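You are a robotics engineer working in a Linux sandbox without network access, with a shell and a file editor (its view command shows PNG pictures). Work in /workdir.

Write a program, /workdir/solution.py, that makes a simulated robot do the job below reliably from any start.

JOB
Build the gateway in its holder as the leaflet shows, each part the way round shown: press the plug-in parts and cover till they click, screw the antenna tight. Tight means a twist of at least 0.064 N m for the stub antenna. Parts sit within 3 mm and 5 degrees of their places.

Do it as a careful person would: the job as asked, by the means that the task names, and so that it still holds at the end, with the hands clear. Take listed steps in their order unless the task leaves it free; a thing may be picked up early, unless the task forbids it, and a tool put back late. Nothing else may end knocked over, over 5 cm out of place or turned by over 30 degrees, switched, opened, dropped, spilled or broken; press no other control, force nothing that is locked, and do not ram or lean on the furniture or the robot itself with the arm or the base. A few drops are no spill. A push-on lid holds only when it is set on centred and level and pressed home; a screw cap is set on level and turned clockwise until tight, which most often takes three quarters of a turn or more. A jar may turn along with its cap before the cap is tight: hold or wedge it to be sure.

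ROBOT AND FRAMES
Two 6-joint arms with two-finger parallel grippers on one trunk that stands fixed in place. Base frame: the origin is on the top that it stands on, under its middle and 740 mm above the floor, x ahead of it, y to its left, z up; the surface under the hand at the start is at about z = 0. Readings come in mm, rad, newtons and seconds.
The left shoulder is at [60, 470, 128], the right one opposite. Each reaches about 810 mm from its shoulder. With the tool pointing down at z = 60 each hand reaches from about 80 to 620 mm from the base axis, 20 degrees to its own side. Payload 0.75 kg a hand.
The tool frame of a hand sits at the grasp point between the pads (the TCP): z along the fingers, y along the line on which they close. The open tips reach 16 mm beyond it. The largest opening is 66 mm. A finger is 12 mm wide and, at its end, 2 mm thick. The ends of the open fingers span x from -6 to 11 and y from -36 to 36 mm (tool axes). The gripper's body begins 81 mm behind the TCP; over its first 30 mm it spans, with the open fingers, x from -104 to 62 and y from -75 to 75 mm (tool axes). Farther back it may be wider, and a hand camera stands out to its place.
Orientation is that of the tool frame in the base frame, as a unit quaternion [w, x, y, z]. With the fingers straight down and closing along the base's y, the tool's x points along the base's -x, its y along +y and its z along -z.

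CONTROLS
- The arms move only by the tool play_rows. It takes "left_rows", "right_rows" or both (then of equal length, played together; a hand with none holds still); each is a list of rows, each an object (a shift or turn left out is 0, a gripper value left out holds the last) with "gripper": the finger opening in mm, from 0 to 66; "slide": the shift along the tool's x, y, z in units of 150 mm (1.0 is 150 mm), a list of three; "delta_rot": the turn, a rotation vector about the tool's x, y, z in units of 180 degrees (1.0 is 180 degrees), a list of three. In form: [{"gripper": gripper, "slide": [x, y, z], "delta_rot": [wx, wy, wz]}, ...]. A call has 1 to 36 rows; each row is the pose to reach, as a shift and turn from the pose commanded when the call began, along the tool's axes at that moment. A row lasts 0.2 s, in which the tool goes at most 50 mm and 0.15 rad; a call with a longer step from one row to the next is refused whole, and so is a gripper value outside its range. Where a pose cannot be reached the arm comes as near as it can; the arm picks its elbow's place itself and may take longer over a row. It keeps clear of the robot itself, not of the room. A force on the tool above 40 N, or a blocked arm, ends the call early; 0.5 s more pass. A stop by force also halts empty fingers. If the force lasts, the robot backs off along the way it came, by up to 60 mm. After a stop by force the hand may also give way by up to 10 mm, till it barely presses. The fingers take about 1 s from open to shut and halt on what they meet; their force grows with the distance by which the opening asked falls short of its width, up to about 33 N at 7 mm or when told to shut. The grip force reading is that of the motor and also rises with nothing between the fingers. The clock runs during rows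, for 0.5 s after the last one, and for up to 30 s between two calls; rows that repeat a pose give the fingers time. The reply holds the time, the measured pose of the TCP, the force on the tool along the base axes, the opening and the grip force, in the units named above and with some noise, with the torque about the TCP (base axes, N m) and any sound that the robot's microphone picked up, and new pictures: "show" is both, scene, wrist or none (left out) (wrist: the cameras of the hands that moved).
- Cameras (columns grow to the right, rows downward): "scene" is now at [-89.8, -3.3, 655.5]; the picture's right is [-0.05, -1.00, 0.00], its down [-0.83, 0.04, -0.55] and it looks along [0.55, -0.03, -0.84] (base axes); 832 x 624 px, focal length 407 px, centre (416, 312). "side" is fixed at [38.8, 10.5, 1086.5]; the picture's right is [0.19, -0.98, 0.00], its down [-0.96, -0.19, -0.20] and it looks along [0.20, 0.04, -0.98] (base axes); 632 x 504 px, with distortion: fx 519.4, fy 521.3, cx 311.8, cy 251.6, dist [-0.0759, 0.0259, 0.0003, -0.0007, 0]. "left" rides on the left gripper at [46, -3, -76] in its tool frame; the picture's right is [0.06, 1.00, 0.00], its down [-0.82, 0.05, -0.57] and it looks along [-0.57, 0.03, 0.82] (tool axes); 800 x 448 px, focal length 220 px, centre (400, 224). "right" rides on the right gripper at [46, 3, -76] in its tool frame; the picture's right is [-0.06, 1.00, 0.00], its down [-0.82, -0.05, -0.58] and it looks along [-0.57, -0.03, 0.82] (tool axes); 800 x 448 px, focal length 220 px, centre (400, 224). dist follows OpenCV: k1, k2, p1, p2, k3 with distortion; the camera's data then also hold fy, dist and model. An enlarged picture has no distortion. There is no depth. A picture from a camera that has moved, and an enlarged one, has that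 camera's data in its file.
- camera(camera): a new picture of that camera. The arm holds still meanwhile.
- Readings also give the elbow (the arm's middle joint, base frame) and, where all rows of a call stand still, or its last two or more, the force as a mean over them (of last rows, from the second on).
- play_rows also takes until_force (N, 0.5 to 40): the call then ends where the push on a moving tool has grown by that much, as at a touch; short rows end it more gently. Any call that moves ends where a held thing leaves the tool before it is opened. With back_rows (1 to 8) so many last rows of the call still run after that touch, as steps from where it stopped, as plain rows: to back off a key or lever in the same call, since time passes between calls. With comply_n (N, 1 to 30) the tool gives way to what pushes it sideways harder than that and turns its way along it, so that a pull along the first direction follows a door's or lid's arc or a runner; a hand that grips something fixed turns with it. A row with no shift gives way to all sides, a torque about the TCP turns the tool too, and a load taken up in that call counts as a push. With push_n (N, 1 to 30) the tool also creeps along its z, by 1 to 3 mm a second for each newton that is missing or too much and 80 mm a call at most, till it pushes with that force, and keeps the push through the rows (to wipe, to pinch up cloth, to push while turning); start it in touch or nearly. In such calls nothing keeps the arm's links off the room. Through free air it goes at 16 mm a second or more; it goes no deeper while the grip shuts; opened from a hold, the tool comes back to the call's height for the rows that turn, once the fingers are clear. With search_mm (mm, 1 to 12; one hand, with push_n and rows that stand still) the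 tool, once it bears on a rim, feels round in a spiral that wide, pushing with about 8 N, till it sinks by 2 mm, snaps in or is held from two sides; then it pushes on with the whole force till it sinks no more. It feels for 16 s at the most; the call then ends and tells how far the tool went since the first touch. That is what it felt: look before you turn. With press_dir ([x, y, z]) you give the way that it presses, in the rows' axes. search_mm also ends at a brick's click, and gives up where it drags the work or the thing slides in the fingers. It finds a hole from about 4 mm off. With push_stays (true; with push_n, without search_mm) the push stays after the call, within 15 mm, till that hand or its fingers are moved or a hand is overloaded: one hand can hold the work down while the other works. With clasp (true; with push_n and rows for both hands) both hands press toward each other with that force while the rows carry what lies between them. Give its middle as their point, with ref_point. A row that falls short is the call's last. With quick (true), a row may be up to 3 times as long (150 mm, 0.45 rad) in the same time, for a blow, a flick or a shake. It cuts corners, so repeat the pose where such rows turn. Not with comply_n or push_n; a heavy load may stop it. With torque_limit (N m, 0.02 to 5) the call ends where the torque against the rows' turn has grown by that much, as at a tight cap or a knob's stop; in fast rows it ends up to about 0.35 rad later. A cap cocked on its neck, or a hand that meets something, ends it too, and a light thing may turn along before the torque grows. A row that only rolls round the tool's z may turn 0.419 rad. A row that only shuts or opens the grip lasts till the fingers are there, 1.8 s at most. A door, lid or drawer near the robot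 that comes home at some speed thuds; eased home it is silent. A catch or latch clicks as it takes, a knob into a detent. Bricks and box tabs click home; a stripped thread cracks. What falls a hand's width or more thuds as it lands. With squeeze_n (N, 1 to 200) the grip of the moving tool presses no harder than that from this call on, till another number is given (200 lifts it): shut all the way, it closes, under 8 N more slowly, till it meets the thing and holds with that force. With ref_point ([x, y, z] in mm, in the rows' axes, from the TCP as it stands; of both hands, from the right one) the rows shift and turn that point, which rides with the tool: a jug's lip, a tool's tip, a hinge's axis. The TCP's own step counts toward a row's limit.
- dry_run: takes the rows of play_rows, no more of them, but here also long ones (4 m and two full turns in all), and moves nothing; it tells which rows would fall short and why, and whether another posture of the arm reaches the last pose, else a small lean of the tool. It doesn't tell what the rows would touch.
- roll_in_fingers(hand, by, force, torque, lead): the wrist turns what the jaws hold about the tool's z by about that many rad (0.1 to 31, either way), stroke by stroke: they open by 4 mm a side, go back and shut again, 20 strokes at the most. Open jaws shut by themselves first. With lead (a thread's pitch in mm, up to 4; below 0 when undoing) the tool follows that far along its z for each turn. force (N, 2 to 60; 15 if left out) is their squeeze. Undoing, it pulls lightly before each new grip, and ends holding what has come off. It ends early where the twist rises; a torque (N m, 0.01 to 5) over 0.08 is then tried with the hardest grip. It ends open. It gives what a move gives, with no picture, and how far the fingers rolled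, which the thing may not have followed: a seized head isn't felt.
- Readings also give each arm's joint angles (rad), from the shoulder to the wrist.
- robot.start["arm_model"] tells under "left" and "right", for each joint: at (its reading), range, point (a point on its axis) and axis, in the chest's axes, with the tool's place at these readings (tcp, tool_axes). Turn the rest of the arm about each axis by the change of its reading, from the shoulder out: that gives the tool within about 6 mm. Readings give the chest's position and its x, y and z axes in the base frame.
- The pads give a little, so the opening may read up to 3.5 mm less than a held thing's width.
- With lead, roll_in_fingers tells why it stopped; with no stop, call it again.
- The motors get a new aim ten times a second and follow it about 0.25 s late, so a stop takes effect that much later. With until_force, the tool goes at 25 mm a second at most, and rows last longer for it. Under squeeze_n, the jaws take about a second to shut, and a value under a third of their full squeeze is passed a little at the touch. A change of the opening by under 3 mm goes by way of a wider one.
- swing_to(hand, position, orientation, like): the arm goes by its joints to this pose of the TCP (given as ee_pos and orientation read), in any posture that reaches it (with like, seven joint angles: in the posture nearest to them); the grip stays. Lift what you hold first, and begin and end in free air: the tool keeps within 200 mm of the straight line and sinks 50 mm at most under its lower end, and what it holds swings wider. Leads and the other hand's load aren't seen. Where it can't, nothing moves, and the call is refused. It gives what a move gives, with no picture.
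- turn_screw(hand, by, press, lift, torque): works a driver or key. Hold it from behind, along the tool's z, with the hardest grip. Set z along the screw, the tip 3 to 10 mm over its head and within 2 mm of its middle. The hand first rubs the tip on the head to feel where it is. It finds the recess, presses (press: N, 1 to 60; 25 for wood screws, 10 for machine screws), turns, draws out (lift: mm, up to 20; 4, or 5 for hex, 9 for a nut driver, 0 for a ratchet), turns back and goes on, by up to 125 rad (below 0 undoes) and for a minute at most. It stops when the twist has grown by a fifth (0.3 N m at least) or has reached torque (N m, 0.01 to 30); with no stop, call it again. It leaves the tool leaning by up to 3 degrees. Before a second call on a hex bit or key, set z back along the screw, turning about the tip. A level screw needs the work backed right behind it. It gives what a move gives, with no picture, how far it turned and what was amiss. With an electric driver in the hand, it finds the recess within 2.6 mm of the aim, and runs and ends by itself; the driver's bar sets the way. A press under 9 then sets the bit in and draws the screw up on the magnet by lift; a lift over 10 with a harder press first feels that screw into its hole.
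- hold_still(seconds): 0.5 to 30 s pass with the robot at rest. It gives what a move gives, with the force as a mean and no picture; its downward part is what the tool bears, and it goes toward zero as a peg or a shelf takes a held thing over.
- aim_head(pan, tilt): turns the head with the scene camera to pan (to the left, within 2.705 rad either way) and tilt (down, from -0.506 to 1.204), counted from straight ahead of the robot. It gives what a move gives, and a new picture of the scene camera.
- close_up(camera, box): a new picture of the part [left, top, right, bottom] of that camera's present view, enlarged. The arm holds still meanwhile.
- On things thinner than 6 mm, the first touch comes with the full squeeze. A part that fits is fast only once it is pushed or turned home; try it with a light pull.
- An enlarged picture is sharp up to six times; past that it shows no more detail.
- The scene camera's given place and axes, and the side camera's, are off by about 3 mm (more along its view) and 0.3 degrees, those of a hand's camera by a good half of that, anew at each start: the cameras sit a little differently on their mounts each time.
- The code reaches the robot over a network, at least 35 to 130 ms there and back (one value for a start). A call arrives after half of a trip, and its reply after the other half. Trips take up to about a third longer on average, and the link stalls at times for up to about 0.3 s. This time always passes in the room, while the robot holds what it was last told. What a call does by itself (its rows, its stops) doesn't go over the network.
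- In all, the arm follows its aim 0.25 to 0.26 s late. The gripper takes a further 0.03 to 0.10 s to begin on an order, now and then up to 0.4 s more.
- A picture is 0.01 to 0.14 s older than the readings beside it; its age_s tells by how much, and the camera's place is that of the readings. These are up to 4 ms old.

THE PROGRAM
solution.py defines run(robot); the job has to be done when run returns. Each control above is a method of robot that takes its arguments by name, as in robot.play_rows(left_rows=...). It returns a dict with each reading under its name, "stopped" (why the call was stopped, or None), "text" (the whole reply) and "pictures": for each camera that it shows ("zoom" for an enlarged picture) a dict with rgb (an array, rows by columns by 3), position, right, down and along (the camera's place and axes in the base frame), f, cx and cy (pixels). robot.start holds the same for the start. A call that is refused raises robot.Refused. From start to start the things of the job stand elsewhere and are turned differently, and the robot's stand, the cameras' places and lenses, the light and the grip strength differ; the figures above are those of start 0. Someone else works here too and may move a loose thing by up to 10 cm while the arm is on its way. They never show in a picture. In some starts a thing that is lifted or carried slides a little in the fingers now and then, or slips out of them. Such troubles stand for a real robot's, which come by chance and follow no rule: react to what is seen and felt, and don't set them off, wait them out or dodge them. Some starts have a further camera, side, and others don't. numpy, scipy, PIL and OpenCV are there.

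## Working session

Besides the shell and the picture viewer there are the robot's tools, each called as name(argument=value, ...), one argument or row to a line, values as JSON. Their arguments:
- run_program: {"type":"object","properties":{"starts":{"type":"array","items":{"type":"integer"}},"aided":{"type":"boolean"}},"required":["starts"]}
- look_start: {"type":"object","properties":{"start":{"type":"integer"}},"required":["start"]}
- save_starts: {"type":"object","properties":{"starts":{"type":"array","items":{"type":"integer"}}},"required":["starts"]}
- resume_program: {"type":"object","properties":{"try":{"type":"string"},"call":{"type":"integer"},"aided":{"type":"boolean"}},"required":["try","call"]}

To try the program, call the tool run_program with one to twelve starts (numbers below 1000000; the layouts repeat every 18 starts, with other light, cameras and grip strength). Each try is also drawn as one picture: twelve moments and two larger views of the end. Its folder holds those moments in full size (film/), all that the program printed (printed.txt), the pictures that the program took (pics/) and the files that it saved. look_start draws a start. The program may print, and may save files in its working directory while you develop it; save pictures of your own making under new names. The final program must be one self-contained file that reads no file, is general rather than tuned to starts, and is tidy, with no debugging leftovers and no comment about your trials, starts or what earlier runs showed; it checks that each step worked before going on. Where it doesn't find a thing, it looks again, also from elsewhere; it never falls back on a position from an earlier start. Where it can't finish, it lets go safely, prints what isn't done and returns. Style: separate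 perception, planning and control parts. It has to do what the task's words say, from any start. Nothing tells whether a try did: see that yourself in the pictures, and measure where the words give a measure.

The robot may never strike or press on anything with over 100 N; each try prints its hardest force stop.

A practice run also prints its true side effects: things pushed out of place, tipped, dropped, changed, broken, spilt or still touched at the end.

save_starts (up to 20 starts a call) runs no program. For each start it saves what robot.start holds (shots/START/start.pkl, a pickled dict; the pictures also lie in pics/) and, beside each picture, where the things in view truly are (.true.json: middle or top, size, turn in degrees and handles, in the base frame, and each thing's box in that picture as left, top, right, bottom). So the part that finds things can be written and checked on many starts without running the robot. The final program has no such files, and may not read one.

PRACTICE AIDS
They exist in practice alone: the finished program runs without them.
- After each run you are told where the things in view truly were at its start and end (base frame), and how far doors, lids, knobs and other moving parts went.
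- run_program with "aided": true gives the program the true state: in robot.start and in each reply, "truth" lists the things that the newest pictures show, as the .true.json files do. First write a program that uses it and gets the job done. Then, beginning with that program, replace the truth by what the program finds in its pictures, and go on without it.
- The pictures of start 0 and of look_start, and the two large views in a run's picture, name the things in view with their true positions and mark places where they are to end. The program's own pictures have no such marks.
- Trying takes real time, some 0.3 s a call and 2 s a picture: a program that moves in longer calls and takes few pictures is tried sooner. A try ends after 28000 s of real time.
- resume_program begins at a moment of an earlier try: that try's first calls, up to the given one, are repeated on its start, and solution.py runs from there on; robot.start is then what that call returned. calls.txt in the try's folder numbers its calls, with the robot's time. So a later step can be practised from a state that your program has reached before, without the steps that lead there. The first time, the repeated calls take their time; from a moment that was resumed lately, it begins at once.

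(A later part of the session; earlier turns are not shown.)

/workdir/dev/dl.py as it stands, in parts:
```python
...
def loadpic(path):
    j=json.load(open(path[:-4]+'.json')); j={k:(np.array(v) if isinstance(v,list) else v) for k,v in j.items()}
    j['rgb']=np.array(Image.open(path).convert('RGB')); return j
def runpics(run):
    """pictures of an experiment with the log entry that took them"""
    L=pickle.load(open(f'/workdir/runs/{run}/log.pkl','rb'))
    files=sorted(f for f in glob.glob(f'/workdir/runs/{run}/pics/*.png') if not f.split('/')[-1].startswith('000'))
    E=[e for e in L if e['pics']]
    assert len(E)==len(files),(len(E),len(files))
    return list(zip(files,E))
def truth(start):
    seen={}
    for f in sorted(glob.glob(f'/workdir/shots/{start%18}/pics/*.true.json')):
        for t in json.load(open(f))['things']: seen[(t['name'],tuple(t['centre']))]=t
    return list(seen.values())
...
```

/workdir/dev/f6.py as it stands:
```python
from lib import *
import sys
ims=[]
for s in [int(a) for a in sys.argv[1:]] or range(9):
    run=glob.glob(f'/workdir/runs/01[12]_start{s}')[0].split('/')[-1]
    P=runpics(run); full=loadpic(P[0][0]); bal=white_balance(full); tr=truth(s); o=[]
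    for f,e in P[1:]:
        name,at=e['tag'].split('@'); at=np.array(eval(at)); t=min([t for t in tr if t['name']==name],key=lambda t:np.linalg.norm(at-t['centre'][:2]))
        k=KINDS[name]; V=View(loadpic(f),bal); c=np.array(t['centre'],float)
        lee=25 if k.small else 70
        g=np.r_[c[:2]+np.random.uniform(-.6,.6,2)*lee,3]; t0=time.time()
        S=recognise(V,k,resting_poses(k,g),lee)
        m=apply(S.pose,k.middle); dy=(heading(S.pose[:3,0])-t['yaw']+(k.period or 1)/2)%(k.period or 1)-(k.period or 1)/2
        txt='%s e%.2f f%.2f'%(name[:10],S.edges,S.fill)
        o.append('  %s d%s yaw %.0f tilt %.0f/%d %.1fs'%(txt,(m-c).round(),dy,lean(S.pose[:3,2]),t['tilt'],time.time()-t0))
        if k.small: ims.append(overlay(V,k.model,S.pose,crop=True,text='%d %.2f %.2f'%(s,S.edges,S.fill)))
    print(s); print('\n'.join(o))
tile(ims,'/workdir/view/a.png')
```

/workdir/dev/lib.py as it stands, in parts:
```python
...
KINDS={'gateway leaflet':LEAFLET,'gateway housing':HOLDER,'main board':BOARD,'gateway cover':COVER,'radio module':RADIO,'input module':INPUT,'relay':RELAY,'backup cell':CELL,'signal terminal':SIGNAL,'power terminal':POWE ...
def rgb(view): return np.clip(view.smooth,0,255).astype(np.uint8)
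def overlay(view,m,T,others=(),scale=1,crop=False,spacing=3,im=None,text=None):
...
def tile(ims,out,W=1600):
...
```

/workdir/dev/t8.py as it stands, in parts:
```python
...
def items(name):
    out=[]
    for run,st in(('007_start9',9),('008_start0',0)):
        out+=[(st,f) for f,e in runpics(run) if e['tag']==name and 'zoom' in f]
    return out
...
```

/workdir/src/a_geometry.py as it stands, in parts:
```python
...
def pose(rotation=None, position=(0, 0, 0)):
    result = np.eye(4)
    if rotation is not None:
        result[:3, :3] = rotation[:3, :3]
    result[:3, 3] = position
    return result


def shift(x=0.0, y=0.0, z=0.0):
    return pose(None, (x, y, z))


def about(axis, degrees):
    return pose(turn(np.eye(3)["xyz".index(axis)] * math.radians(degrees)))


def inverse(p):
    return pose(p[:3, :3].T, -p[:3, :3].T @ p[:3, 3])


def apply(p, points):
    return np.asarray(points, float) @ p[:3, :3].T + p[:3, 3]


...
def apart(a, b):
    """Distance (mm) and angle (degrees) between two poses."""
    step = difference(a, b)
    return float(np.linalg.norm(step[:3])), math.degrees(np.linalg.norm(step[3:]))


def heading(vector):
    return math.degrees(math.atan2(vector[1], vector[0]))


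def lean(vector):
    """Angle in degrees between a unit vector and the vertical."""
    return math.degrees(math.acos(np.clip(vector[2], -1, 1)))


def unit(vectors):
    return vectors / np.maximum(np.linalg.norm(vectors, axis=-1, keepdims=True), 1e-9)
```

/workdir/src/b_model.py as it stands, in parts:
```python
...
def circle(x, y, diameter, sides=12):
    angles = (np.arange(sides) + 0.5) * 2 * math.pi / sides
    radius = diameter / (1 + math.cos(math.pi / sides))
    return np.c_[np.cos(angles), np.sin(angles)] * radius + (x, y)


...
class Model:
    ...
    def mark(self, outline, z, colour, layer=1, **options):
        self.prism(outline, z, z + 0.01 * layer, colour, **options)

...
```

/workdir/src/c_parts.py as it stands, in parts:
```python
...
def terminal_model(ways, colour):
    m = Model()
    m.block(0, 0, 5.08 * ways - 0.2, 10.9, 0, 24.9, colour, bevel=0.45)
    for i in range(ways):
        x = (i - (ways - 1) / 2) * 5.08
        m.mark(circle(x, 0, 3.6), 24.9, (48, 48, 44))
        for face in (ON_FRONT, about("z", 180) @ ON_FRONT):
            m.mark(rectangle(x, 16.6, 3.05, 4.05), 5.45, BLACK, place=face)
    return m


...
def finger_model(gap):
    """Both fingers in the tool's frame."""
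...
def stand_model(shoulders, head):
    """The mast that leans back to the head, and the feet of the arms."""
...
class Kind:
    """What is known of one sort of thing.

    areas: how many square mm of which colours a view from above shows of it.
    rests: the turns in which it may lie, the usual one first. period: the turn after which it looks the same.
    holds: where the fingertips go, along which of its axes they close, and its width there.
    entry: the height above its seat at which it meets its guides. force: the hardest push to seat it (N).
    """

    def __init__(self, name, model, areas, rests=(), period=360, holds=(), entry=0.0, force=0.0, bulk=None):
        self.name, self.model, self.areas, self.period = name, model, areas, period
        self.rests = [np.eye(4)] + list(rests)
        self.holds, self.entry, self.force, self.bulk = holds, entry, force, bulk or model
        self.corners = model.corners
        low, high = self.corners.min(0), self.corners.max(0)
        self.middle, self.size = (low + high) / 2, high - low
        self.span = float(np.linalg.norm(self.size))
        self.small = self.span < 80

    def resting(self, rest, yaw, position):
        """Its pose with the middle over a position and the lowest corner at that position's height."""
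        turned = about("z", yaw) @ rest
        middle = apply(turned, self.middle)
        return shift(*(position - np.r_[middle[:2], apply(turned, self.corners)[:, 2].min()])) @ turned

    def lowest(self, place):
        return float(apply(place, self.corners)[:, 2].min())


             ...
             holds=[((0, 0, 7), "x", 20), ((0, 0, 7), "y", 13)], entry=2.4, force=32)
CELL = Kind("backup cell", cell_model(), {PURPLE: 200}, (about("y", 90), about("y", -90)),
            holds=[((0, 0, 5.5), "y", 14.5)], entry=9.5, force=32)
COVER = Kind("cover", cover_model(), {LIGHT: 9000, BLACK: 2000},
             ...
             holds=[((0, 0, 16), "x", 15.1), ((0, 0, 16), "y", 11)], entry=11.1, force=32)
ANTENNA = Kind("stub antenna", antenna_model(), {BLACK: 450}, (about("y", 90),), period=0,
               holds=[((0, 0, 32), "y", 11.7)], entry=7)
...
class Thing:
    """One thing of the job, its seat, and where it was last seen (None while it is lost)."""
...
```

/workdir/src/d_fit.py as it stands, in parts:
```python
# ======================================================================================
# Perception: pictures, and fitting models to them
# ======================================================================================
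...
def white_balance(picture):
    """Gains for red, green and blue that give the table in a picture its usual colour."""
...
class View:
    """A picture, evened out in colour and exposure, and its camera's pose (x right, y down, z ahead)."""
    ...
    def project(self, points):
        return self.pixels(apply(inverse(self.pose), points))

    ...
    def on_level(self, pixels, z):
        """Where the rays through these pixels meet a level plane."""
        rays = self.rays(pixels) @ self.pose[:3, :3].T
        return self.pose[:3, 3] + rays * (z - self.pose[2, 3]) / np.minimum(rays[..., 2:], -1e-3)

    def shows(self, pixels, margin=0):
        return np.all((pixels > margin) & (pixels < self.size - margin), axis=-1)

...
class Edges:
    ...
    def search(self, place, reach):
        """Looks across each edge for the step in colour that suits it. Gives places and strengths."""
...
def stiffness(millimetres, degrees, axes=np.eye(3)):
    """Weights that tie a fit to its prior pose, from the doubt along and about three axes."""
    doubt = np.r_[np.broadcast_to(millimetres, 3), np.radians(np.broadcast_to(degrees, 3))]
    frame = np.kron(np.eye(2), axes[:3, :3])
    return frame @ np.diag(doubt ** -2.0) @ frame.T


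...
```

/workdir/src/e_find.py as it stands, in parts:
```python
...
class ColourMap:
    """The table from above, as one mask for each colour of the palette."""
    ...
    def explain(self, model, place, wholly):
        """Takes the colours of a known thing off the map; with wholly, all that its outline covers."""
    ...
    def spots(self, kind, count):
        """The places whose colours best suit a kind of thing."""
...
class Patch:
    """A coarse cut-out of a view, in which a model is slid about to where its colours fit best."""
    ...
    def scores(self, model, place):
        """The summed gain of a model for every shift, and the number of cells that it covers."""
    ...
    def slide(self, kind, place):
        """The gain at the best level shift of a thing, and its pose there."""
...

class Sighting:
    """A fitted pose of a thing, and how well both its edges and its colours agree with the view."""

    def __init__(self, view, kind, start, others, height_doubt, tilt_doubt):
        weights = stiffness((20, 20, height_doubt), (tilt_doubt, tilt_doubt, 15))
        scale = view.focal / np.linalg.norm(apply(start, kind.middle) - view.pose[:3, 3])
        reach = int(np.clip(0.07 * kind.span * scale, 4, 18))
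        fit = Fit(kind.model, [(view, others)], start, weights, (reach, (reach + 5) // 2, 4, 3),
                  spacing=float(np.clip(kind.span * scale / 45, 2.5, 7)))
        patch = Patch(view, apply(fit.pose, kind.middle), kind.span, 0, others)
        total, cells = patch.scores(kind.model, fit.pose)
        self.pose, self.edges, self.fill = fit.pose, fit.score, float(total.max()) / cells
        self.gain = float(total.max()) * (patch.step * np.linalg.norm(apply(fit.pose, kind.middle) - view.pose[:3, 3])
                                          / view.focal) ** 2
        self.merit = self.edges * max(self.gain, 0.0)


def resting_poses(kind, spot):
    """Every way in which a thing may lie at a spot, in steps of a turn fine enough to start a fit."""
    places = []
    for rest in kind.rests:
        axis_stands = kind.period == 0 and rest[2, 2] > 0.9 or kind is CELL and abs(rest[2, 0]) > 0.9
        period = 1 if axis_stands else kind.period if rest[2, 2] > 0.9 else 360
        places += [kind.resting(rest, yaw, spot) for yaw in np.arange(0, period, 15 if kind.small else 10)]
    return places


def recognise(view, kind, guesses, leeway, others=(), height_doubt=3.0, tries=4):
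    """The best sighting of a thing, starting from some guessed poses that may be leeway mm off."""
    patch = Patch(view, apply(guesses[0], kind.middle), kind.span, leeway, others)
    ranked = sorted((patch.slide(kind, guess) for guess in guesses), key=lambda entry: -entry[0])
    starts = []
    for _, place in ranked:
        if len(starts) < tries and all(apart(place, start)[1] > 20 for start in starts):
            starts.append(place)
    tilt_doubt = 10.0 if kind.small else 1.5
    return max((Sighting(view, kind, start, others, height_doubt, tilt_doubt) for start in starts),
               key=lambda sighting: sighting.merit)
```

```bash
cd /workdir && python3 - <<'EOF'
p='src/e_find.py'; s=open(p).read()
i=s.index('class Sighting:')
s=s[:i]+'''class Sighting:
    """A fitted pose of a thing, and how well its edges and its colours agree with the view."""

    def __init__(self, view, kind, start, others, height_doubt, rough=True):
        tilt_doubt = 10.0 if kind.small else 1.5
        scale = view.focal / np.linalg.norm(apply(start, kind.middle) - view.pose[:3, 3])
        reach = int(np.clip(0.07 * kind.span * scale, 4, 18))
        fit = Fit(kind.model, [(view, others)], start, stiffness((20, 20, height_doubt), (tilt_doubt, tilt_doubt, 15)),
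                  (reach, (reach + 5) // 2, 4, 3) if rough else (4, 3),
                  spacing=float(np.clip(kind.span * scale / 45, 2.5, 7)))
        patch = Patch(view, apply(fit.pose, kind.middle), kind.span, 0, others)
        total, cells = patch.scores(kind.model, fit.pose)
        self.pose, self.edges, self.fill = kind.tidied(fit.pose), fit.score, float(total.max()) / cells
        self.merit = fit.support * fit.score ** 2 * math.sqrt(max(self.fill, 0.0))
        self.sure = self.edges > 0.55 and self.fill > 0.12


def resting_poses(kind, spot):
    """Every way in which a thing may lie at a spot, in steps of a turn fine enough to start a fit."""
    places = []
    for rest in kind.rests:
        round_from_above = kind.axis is not None and abs(rest[2, kind.axis]) > 0.9
        period = 1 if round_from_above else kind.period if rest[2, 2] > 0.9 else 360
        places += [kind.resting(rest, yaw, spot) for yaw in np.arange(0, period, 15 if kind.small else 10)]
    return places


def recognise(view, kind, guesses, leeway, others=(), height_doubt=3.0, tries=4):
    """The best sighting of a thing, starting from some guessed poses that may be leeway mm off."""
    patch = Patch(view, apply(guesses[0], kind.middle), kind.span, leeway, others)
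    ranked = sorted((patch.slide(kind, guess) for guess in guesses), key=lambda entry: -entry[0])
    starts = []
    for _, place in ranked:
        if len(starts) < tries and all(apart(place, start)[1] > 20 for start in starts):
            starts.append(place)
    sightings = [Sighting(view, kind, start, others, height_doubt) for start in starts]
    if kind.small and len(guesses) > 1:
        best = max(sightings, key=lambda sighting: sighting.merit).pose
        sightings += [Sighting(view, kind, best @ kind.turned(axis, 180), others, height_doubt, rough=False)
                      for axis in "xyz"]
    return max(sightings, key=lambda sighting: sighting.merit * (1.0 if sighting.pose[2, 2] > -0.5 else 0.85))
'''
open(p,'w').write(s)
p='src/c_parts.py'; s=open(p).read()
s=s.replace('''    rests: the turns in which it may lie, the usual one first. period: the turn after which it looks the same.
''','''    rests: the turns in which it may lie, the usual one first. period: the turn after which it looks the same.
    axis: the number of the axis about which it is round, if any.
''')
s=s.replace('''rests=(), period=360, holds=(), entry=0.0, force=0.0, bulk=None):
        self.name, self.model, self.areas, self.period = name, model, areas, period
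''','''rests=(), period=360, axis=None, holds=(), entry=0.0, force=0.0, bulk=None):
        self.name, self.model, self.areas, self.period, self.axis = name, model, areas, period, axis
''')
s=s.replace('''    def lowest(self, place):''','''    def turned(self, axis, degrees):
        """A turn about one of its axes through its middle."""
        return shift(*self.middle) @ about(axis, degrees) @ shift(*-self.middle)

    def tidied(self, place):
        """The same pose, with a round thing rolled so that its z (or else its x) points as far up as it can."""
        if self.axis is None:
            return place
        raised = 2 if self.axis == 0 else 0
        rolls = [place @ self.turned("xyz"[self.axis], degrees) for degrees in range(0, 360, 2)]
        return max(rolls, key=lambda rolled: rolled[2, raised]) if abs(place[2, self.axis]) < 0.8 else place

    def lowest(self, place):''')
s=s.replace('(about("y", 90), about("y", -90)),\n','(about("y", 90), about("y", -90)), axis=0,\n').replace('(about("y", 90),), period=0,','(about("y", 90),), axis=2,')
open(p,'w').write(s)
EOF
cd dev; sed -i 's/dy=(heading(S.pose\[:3,0\])-t\[.yaw.\]+(k.period or 1)\/2)%(k.period or 1)-(k.period or 1)\/2/dy=(heading(S.pose[:3,0])-t["yaw"]+k.period\/2)%k.period-k.period\/2/' f6.py; python3 f6.py > /tmp/o.txt; awk '{ if ($0 ~ /^[0-9]/) print; else print }' /tmp/o.txt | python3 -c "
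import sys,re
for l in sys.stdin:
    m=re.search(r'e([\d.]+) f(-?[\d.]+) d\[(.*)\] yaw (-?\d+) tilt (\d+)/(\d+)',l)
    if not m: print(l.strip(),end=':\n'); continue
    if float(m[1])<0.7 or float(m[2])<0.3 or (abs(int(m[4]))>3 and 'stub' not in l) or abs(int(m[5])-int(m[6]))>4: print(l.rstrip())
"
```

```text
0:
1:
  power term e0.70 f0.45 d[-1.  5.  1.] yaw 1 tilt 5/0 0.3s
2:
3:
4:
  signal ter e0.62 f0.39 d[0. 3. 2.] yaw 0 tilt 0/0 0.3s
  power term e0.86 f0.57 d[-1.  3.  2.] yaw 53 tilt 90/90 0.3s
5:
  stub anten e0.66 f0.63 d[ 0. -1. -2.] yaw 84 tilt 0/0 0.3s
6:
  relay e0.90 f0.60 d[6. 2. 1.] yaw -35 tilt 103/28 0.2s
  stub anten e0.59 f0.65 d[10. -4. -2.] yaw 111 tilt 1/0 0.5s
7:
  input modu e0.85 f0.19 d[ 7.  2. -4.] yaw 0 tilt 8/8 0.7s
  backup cel e0.47 f0.26 d[ 5.  2. -1.] yaw -1 tilt 19/18 0.2s
8:
```

View /workdir/view/a.png

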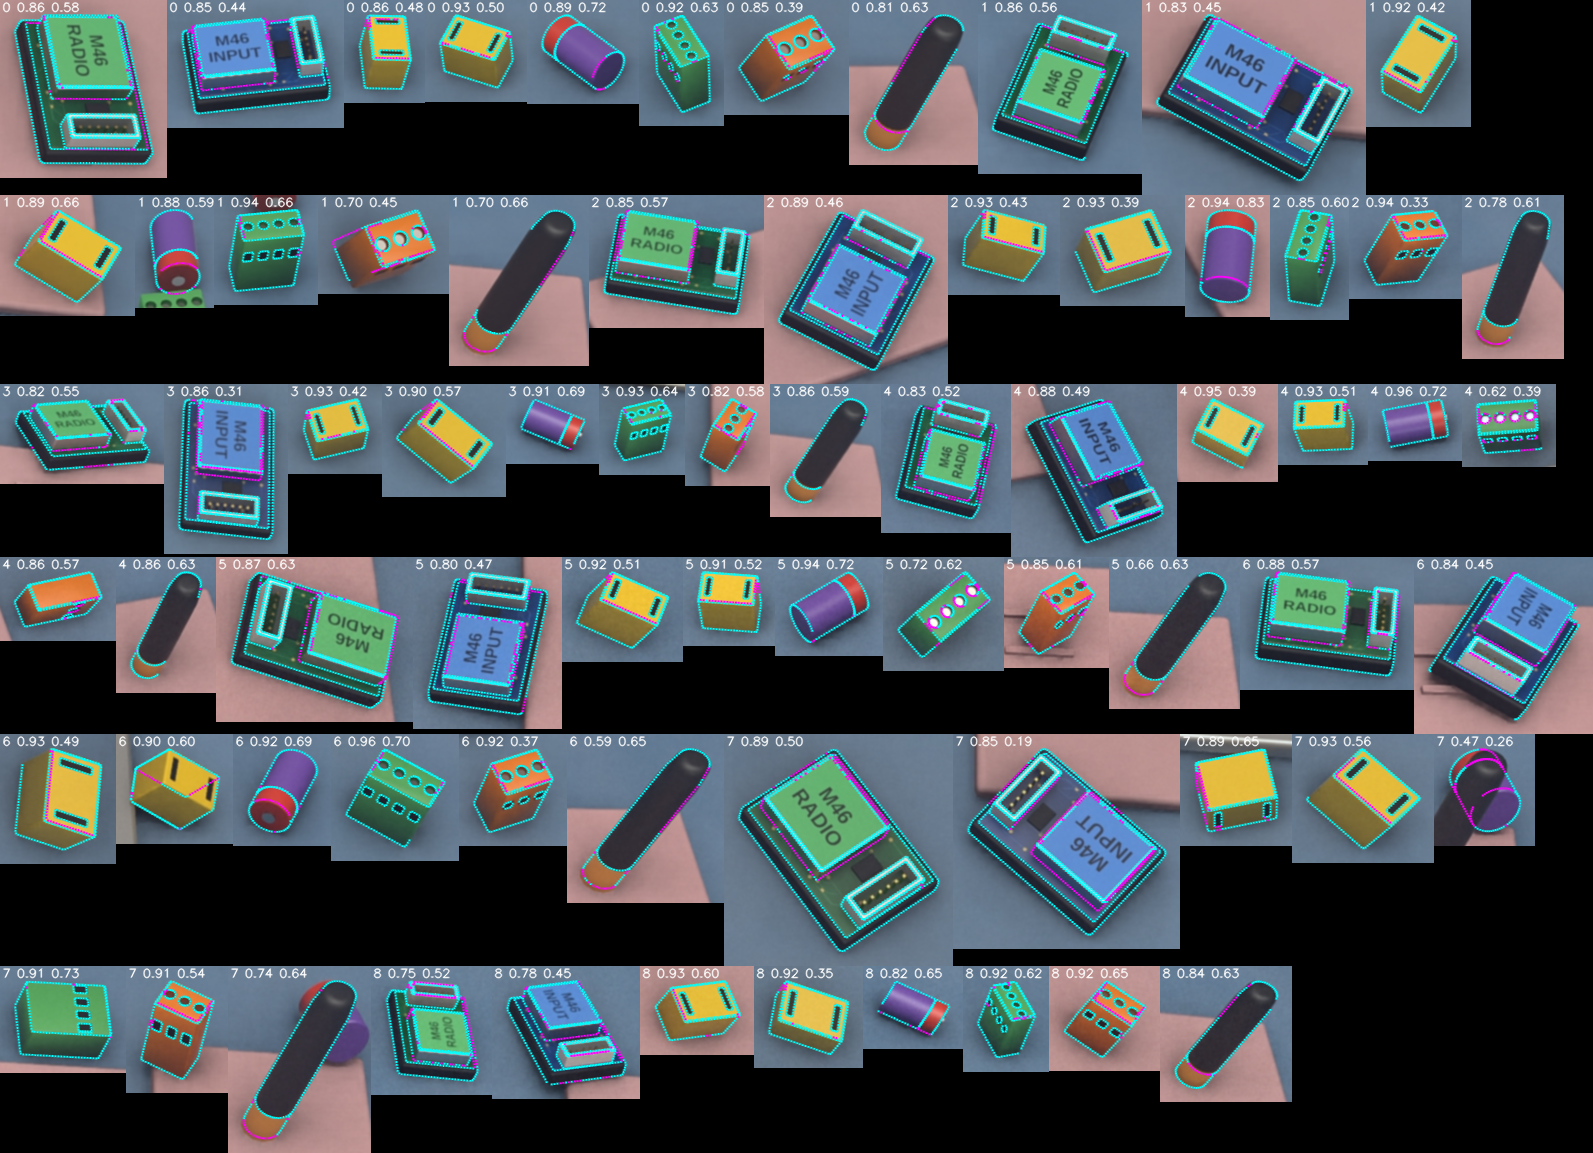

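```bash
cd /workdir && python3 - <<'EOF'
p='src/e_find.py'; s=open(p).read()
old=s[s.index("        sightings += [Sighting(view, kind, best @ kind.turned(axis, 180)"):s.index("    return max(sightings, key=lambda sighting: sighting.merit * (1.0")]
s=s.replace(old,'''        for number, axis in enumerate("xyz"):
            across = np.delete(kind.size, number)
            for degrees in (90, 180, 270) if across.max() < 1.4 * across.min() and kind.axis is None else (180,):
                start = best @ kind.turned(axis, degrees)
                sightings.append(Sighting(view, kind, start, others, height_doubt, rough=degrees != 180))
''')
open(p,'w').write(s)
p='src/c_parts.py'; s=open(p).read()
s=s.replace("m.mark(circle(x, 0, 3.6), 24.9, (48, 48, 44))","m.mark(circle(x, 0, 3.6), 24.9, None)")
open(p,'w').write(s)
EOF
cd dev; python3 f6.py 1 4 5 6 7| grep -E "relay|term|^[0-9]"; cat ../runs/011_start0/pics/005_zoom.json; echo; cat ../runs/011_start0/pics/004_scene.json; echo; python3 -c "
from lib import *
for s in range(18):
    tr=truth(s); print(s,[(t['name'][8:12],t['centre'][:2],t['yaw']) for t in tr if t['name'] in('gateway housing','gateway leaflet','stub antenna')], pickle.load(open(f'/workdir/shots/{s}/start.pkl','rb'))['chest position'])
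L=pickle.load(open('/workdir/runs/011_start0/log.pkl','rb')); print(L[0]['r']['text'])
"
```

```text
1
  relay e0.92 f0.42 d[-1.  5. -3.] yaw 1 tilt 1/0 0.3s
  relay e0.89 f0.66 d[ 1.  3. -4.] yaw 0 tilt 1/0 0.3s
  power term e0.84 f0.45 d[-2.  4.  1.] yaw 0 tilt 0/0 0.3s
4
  relay e0.95 f0.39 d[ 2.  2. -5.] yaw 0 tilt 1/0 0.3s
  relay e0.93 f0.51 d[ 2.  2. -0.] yaw -0 tilt 0/0 0.3s
  power term e0.86 f0.57 d[-1.  3.  2.] yaw 53 tilt 90/90 0.3s
5
  relay e0.92 f0.51 d[-0. -0. -2.] yaw 0 tilt 0/0 0.3s
  relay e0.91 f0.52 d[-2.  2. -0.] yaw 1 tilt 0/0 0.3s
  power term e0.87 f0.65 d[ 0.  0. -3.] yaw -0 tilt 1/0 0.3s
6
  relay e0.93 f0.49 d[4. 1. 1.] yaw -1 tilt 1/0 0.3s
  relay e0.90 f0.60 d[6. 2. 1.] yaw -35 tilt 103/28 0.3s
  power term e0.93 f0.41 d[2. 4. 5.] yaw -0 tilt 0/0 0.3s
7
  relay e0.90 f0.65 d[ 5.  3. -0.] yaw 1 tilt 91/90 0.3s
  relay e0.93 f0.56 d[ 6.  1. -4.] yaw 0 tilt 1/0 0.3s
  power term e0.92 f0.57 d[ 7.  2. -3.] yaw -0 tilt 1/0 0.3s
{"position": [-89.8, -3.3, 655.5], "right": [-0.0473, -0.9989, 0.0], "down": [-0.8351, 0.0395, -0.5487], "along": [0.5481, -0.026, -0.836], "f": 1569.3, "cx": 1099.7, "cy": -161.8, "age_s": 0.032}
{"position": [-89.8, -3.3, 655.5], "right": [-0.0473, -0.9989, 0.0], "down": [-0.8351, 0.0396, -0.5487], "along": [0.5481, -0.026, -0.836], "f": 407.4, "cx": 416.0, "cy": 312.0, "age_s": 0.035}
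0 [('enna', [371.0, -360.0], -92.0), ('hous', [279.0, 0.0], -90.0), ('leaf', [613.0, 55.0], -96.0)] [-0.2, -0.0, 128.1]
1 [('enna', [410.0, -299.0], -91.0), ('hous', [329.0, 50.0], -90.0), ('leaf', [659.0, 42.0], -98.0)] [0.1, 0.0, 127.9]
2 [('enna', [428.0, -370.0], -79.0), ('hous', [279.0, -50.0], -90.0), ('leaf', [625.0, -46.0], -87.0)] [-0.0, 0.1, 128.1]
3 [('enna', [415.0, -295.0], -90.0), ('hous', [329.0, 50.0], -90.0), ('leaf', [665.0, 38.0], -89.0)] [0.1, -0.0, 128.1]
4 [('enna', [242.0, -260.0], -86.0), ('hous', [229.0, 50.0], -90.0), ('leaf', [550.0, 60.0], -79.0)] [-0.0, -0.0, 128.2]
5 [('enna', [316.0, -306.0], -92.0), ('leaf', [527.0, -65.0], -90.0), ('hous', [229.0, 50.0], -90.0)] [0.2, -0.0, 127.9]
6 [('enna', [426.0, -436.0], -88.0), ('hous', [329.0, -50.0], -90.0), ('leaf', [646.0, -59.0], -101.0)] [-0.1, -0.1, 128.1]
7 [('enna', [450.0, -290.0], -90.0), ('hous', [329.0, 50.0], -90.0), ('leaf', [647.0, -11.0], -81.0)] [-0.1, -0.2, 127.8]
8 [('enna', [426.0, -307.0], -82.0), ('hous', [329.0, 50.0], -90.0), ('leaf', [655.0, 110.0], -91.0)] [-0.0, -0.1, 128.0]
9 [('enna', [404.0, -315.0], -93.0), ('hous', [329.0, 50.0], -90.0), ('leaf', [664.0, -4.0], -99.0)] [0.1, -0.1, 127.9]
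10 [('enna', [415.0, -295.0], -90.0), ('hous', [329.0, 50.0], -90.0), ('leaf', [663.0, 34.0], -91.0)] [-0.0, 0.2, 128.0]
11 [('enna', [348.0, -228.0], -92.0), ('hous', [279.0, 100.0], -90.0), ('leaf', [605.0, 43.0], -88.0)] [0.0, -0.1, 127.9]
12 [('enna', [365.0, -295.0], -90.0), ('hous', [279.0, 50.0], -90.0), ('leaf', [606.0, 161.0], -81.0)] [0.1, 0.0, 128.0]
13 [('enna', [335.0, -379.0], -97.0), ('hous', [329.0, -50.0], -90.0), ('leaf', [671.0, 19.0], -84.0)] [0.0, 0.0, 128.0]
14 [('enna', [353.0, -408.0], -94.0), ('hous', [329.0, -50.0], -90.0), ('leaf', [665.0, 14.0], -87.0)] [-0.2, -0.2, 128.1]
15 [('enna', [306.0, -368.0], -83.0), ('leaf', [533.0, -97.0], -100.0), ('hous', [229.0, 0.0], -90.0)] [0.0, 0.1, 128.0]
16 [('enna', [318.0, -343.0], -93.0), ('hous', [229.0, 50.0], -90.0), ('leaf', [553.0, 2.0], -89.0)] [0.1, 0.0, 127.9]
17 [('enna', [394.0, -390.0], -98.0), ('hous', [329.0, -50.0], -90.0), ('leaf', [612.0, 25.0], -100.0)] [-0.1, -0.0, 128.0]
time_s: 2.1
left_ee_pos: [250.3, 477.1, 300.0]
left_orientation: [0.003, 0.001, 1.0, -0.005]
left_wrist_force: [3.2, -0.7, 4.0]
left_torque: [0.06, -0.08, 0.11]
left_finger_gap: 65.9
left_finger_force: 0.1
left_joint angles: [-0.049, -0.525, 0.0, 1.819, 0.012, 1.845, -0.047]
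left_elbow: [-39.2, 465.1, 417.2]
right_ee_pos: [276.4, -77.7, 258.3]
right_orientation: [-0.007, -0.003, 1.0, -0.011]
right_wrist_force: [-2.6, -4.2, -2.8]
right_torque: [0.04, -0.01, -0.01]
right_finger_gap: 65.9
right_finger_force: 0.1
right_joint angles: [1.066, 0.361, 0.0, 0.974, 0.002, 1.834, 1.058]
right_elbow: [137.9, -329.0, 388.1]
left joints allow a turn about the tool's z of: [2.967, -2.967]
chest position: [-0.2, -0.0, 128.1]
chest axes: [[1.0, 0.0, 0.0], [0.0, 1.0, 0.0], [0.0, 0.0, 1.0]]
head pan, tilt: [-0.047, 0.99]
```

```bash
cd /workdir/dev && cat > f7.py <<'EOF'
from lib import *
P=runpics('011_start6'); bal=white_balance(loadpic(P[0][0])); tr=truth(6)
t=[t for t in tr if t['name']=='relay' and t['tilt']>20][0]; print(t)
f=[f for f,e in P if e['tag']=='relay@%d,%d'%tuple(t['centre'][:2])][0]; V=View(loadpic(f),bal); k=RELAY
S=recognise(V,k,resting_poses(k,np.r_[t['centre'][:2],3]),20); ims=[]
for ax in 'xyz':
  for d in(0,60,90,120,180,240,270,300):
    s=Sighting(V,k,S.pose@k.turned(ax,d),(),3.0); ims.append(overlay(V,k.model,s.pose,scale=2,crop=True,text='%s%d %.2f %.2f m%.0f t%.0f'%(ax,d,s.edges,s.fill,s.merit,lean(s.pose[:3,2]))))
tile(ims,'../view/a.png',1700)
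EOF
python3 f7.py
```

```text
{'name': 'relay', 'centre': [303.0, -166.0, 12.0], 'size': [20.0, 13.0, 16.0], 'yaw': 79.0, 'tilt': 28, 'foot_top_z': [0.0, 24.0], 'box': [374, 283, 384, 295]}
```

View /workdir/view/a.png

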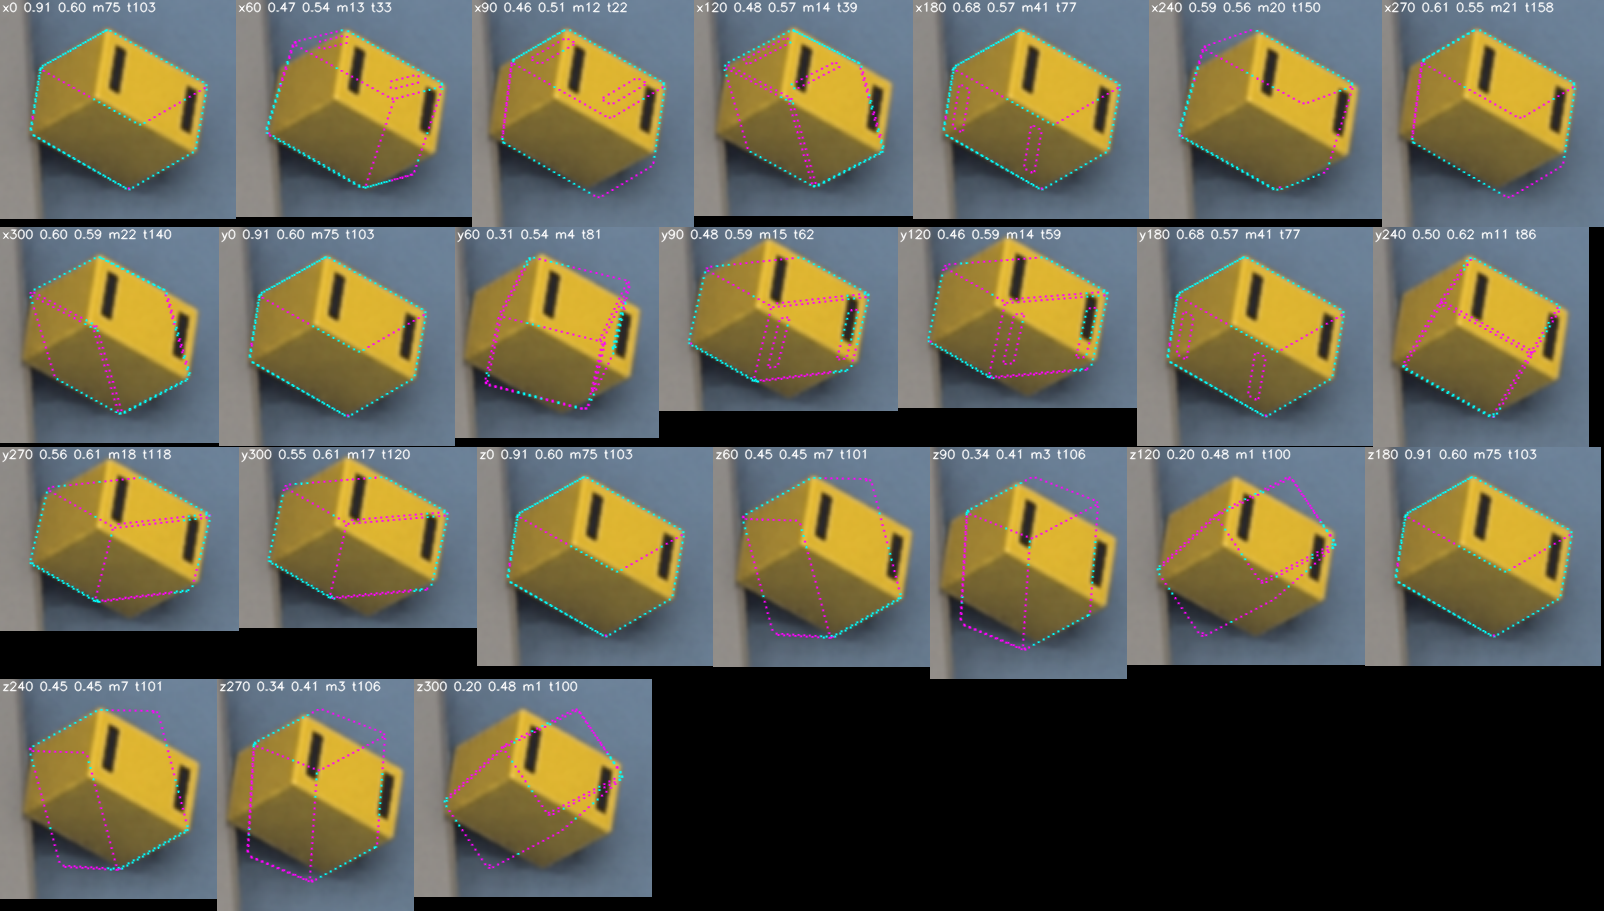

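```bash
cd /workdir && python3 - <<'EOF'
p='src/e_find.py'; s=open(p).read()
i=s.index("        for number, axis in enumerate(\"xyz\"):\n            across"); j=s.index("    return max(sightings, key=lambda sighting: sighting.merit * (1.0")
s=s[:i]+'''        sightings += [Sighting(view, kind, twin, others, height_doubt, rough=False) for twin in twins(view, kind, best)]
'''+s[j:]
s=s.replace('''def recognise(view''','''def twins(view, kind, place):
    """The other poses in which a box shows the same outline: turned over, or mirrored in depth."""
    middle = apply(place, kind.middle)
    sight = unit(middle - view.pose[:3, 3])
    mirrored = pose((np.eye(3) - 2 * np.outer(sight, sight)) @ place[:3, :3] * (1, 1, -1), middle) @ shift(*-kind.middle)
    return [mirrored] + [start @ kind.turned(axis, 180) for start in (place, mirrored) for axis in "xyz"]


def recognise(view''')
open(p,'w').write(s)
EOF
cat > src/f_eyes.py <<'EOF'
# ======================================================================================
# Perception: taking pictures for a purpose
# ======================================================================================


class Eyes:
    """The scene camera and the two hand cameras."""

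    def __init__(self, robot):
        self.robot = robot
        pictures = robot.start["pictures"]
        self.balance = {name: white_balance(picture) for name, picture in pictures.items()}
        self.lenses = {name: View(picture) for name, picture in pictures.items()}
        self.mounts = {}

    def whole(self, camera, camera_pose=None):
        return View(self.robot.camera(camera=camera)["pictures"][camera], self.balance[camera], camera_pose)

    def close_up(self, camera, points, camera_pose=None, most=6.0):
        """An enlarged view that holds the given points."""
        lens = self.lenses[camera]
        pixels = lens.pixels(apply(inverse(lens.pose if camera_pose is None else camera_pose), points))
        low, high = np.clip(pixels.min(0), 0, lens.size), np.clip(pixels.max(0), 0, lens.size)
        half = lens.size / 2 * np.clip(((high - low) / lens.size).max(), 1 / most, 1)
        if half[0] > 0.45 * lens.size[0]:
            return self.whole(camera, camera_pose)
        middle = np.clip((low + high) / 2, half, lens.size - half)
        box = [int(round(side)) for side in np.r_[middle - half, middle + half]]
        return View(self.robot.close_up(camera=camera, box=box)["pictures"]["zoom"], self.balance[camera], camera_pose)

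    def find_mount(self, arm):
        """Works out where a hand's camera sits from how it sees the fingers. The arm is still where it began."""
        told = inverse(arm.reading) @ self.lenses[arm.side].pose
        fingers = finger_model(arm.gap)
        tips = around(FINGERTIP, (12, arm.gap / 2 + 10, 12))
        sights = [(View(self.robot.start["pictures"][arm.side], self.balance[arm.side], told), ()),
                  (self.close_up(arm.side, tips, told), ())]
        rough = Fit(fingers, sights[:1], np.eye(4), stiffness(3, 0.2), (12, 8, 5, 3), up=-UP)
        fit = Fit(fingers, sights, rough.pose, stiffness(3, 0.2), (5, 3), prior=np.eye(4), up=-UP)
        self.mounts[arm.side] = inverse(fit.pose) @ told

    def from_hand(self, arm, points=None, most=6.0):
        """A view of a hand's camera, and the fingers that stand in it."""
        tool = arm.tool
        camera_pose = tool @ self.mounts[arm.side]
        view = self.whole(arm.side, camera_pose) if points is None else self.close_up(arm.side, points, camera_pose, most)
        return view, [(finger_model(arm.gap), tool)]


def around(point, reach):
    """The corners of a box about a point."""
    return point + np.array(list(itertools.product((-1, 1), repeat=3))) * reach


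def placed(things, without=None):
    return [(thing.kind.model, thing.pose) for thing in things if thing.pose is not None and thing is not without]


def levelled(view, kind, place):
    """A big thing's pose, laid flat on the table and still in the same line of sight."""
    middle = view.on_level(view.project(apply(place, kind.middle)), kind.middle[2])
    return kind.resting(np.eye(4), heading(place[:3, 0]), np.r_[middle[:2], 0.0])


class Search:
    """Looks for lost things in what one camera shows."""

    def __init__(self, view, close_up, things, fixtures):
        self.view, self.close_up, self.things, self.fixtures = view, close_up, things, fixtures
        self.map = ColourMap([view])
        for model, place in fixtures:
            self.map.explain(model, place, wholly=True)
        for thing in things:
            if thing.pose is not None and not thing.fitted:
                self.map.explain(thing.kind.model, thing.pose, wholly=not thing.kind.small)

    def find(self, thing):
        kind = thing.kind
        for spot in self.map.spots(kind, 4):
            others = placed(self.things) + self.fixtures
            view, sighting = self.leaflet(spot) if kind is LEAFLET else self.part(kind, spot, others)
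            if sighting.sure and not self.is_taken(kind, sighting.pose):
                thing.pose = sighting.pose if kind.small else levelled(view, kind, sighting.pose)
                self.map.explain(kind.model, thing.pose, wholly=not kind.small)
                return

    def part(self, kind, spot, others):
        leeway = 25 if kind.small else 55
        view = self.close_up(around(spot + UP * kind.middle[2], np.r_[[0.4 * kind.span + leeway] * 2, 0]))
        return view, recognise(view, kind, resting_poses(kind, spot), leeway, others)

    def leaflet(self, spot):
        for leeway in (200, 60):
            facing = heading(spot) - 90
            guesses = [LEAFLET.resting(np.eye(4), facing + yaw, spot) for yaw in range(-45, 46, 5)]
            sighting = recognise(self.view, LEAFLET, guesses, leeway)
            spot = np.r_[apply(sighting.pose, LEAFLET.middle)[:2], 0.0]
        return self.view, sighting

    def is_taken(self, kind, place):
        middle = apply(place, kind.middle)
        return any(np.linalg.norm(apply(thing.pose, thing.kind.middle) - middle) < 9
                   for thing in self.things if thing.pose is not None and thing.kind.small)


EOF
cat > dev/f8.py <<'EOF'
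from lib import *
import sys
ims=[]
class Fake:
    def __init__(s,n):
        run=glob.glob(f'/workdir/runs/01[12]_start{n}')[0].split('/')[-1]
        s.P=[loadpic(f) for f,e in runpics(run)]; s.start={'pictures':{'scene':s.P[0]}}; s.n=0
    def camera(s,camera): return {'pictures':{'scene':s.P[0]}}
    def close_up(s,camera,box):
        s.n+=1; F=s.P[0]; c=np.array([box[0]+box[2],box[1]+box[3]])/2; k=832/(box[2]-box[0])
        for z in s.P[1:]:
            kk=z['f']/F['f']; cz=(np.array([416,312])-(z['cx'],z['cy']))/kk+(416,312)
            if np.linalg.norm(cz-c)*kk<170 and .6<kk/k<1.6: return {'pictures':{'zoom':z}}
        z=dict(F); z['rgb']=cv2.resize(F['rgb'][box[1]:box[3],box[0]:box[2]],(832,624),interpolation=cv2.INTER_CUBIC); z['f']=F['f']*k; z['cx']=(416-box[0])*k; z['cy']=(312-box[1])*k
        return {'pictures':{'zoom':z}}
for s in [int(a) for a in sys.argv[1:]] or range(9):
    R=Fake(s); eyes=Eyes(R); V=eyes.whole('scene'); t0=time.time()
    things=[Thing(k) for k in (LEAFLET,HOLDER,BOARD,COVER,ANTENNA,INPUT,RADIO,RELAY,RELAY,CELL,SIGNAL,POWER)]
    stand=stand_model([(60,470,128),(60,-470,128)],V.pose[:3,3])
    S=Search(V,lambda p:eyes.close_up('scene',p),things,[(stand,np.eye(4))]); tr=truth(s); o=[]; im=rgb(V)
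    for th in things:
        S.find(th)
        if th.pose is None: o.append(th.kind.name+' MISSING'); continue
        m=apply(th.pose,th.kind.middle) if th.kind is not LEAFLET else th.pose[:3,3]
        t=min([t for t in tr if KINDS.get(t['name']) is th.kind],key=lambda t:np.linalg.norm(m-t['centre'])); d=np.linalg.norm((m-t['centre'])[:2]); k=th.kind
        dy=(heading(th.pose[:3,0])-t["yaw"]+k.period/2)%k.period-k.period/2
        if d>8 or (k is not ANTENNA and abs(dy)>3) or abs(lean(th.pose[:3,2])-t['tilt'])>4: o.append('%s %s yaw %.0f tilt %.0f/%d'%(k.name,(m-t['centre']).round(),dy,lean(th.pose[:3,2]),t['tilt']))
        im=overlay(V,k.model,th.pose,im=im)
    im=overlay(V,stand,np.eye(4),im=im)
    print(s,'%.1fs'%(time.time()-t0),R.n,'zooms',o); ims.append(im)
tile(ims[:4],'/workdir/view/a.png',1700)
EOF
cd dev; python3 f8.py
```

```text
0 9.2s 11 zooms ['leaflet [   7.   -5. -133.] yaw -1 tilt 0/0']
1 9.3s 12 zooms ['leaflet [   6.    6. -133.] yaw 0 tilt 0/0', 'cover [-4.  7.  0.] yaw 1 tilt 0/0']
2 9.4s 12 zooms ['leaflet [  21.    0. -133.] yaw 1 tilt 0/0']
3 10.5s 13 zooms ['leaflet [  22.   -1. -133.] yaw 0 tilt 0/0', 'stub antenna [ 9. -6. -2.] yaw -86 tilt 1/0', 'backup cell [ 4. -2.  4.] yaw 4 tilt 4/0']
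4 10.6s 15 zooms ['leaflet [  15.    2. -133.] yaw 1 tilt 0/0', 'relay MISSING', 'power terminal [-1.  3.  2.] yaw 54 tilt 90/90']
5 8.7s 11 zooms ['leaflet [  10.    1. -133.] yaw 0 tilt 0/0']
6 9.4s 11 zooms ['leaflet [  23.    1. -133.] yaw -1 tilt 0/0', 'holder [ 9.  3. -4.] yaw -0 tilt 0/0', 'main board [ 7.  8. -2.] yaw 0 tilt 0/0', 'cover [8. 5. 0.] yaw -0 tilt 0/0', 'stub antenna [ 9. -3. -1.] yaw 105 tilt 1/0']
7 10.5s 12 zooms ['leaflet [  14.    5. -133.] yaw -1 tilt 0/0', 'cover [6. 6. 0.] yaw 0 tilt 0/0', 'backup cell [ 5.  2. -2.] yaw 95 tilt 52/18']
8 8.7s 11 zooms ['leaflet [  15.    6. -133.] yaw -1 tilt 0/0']
```

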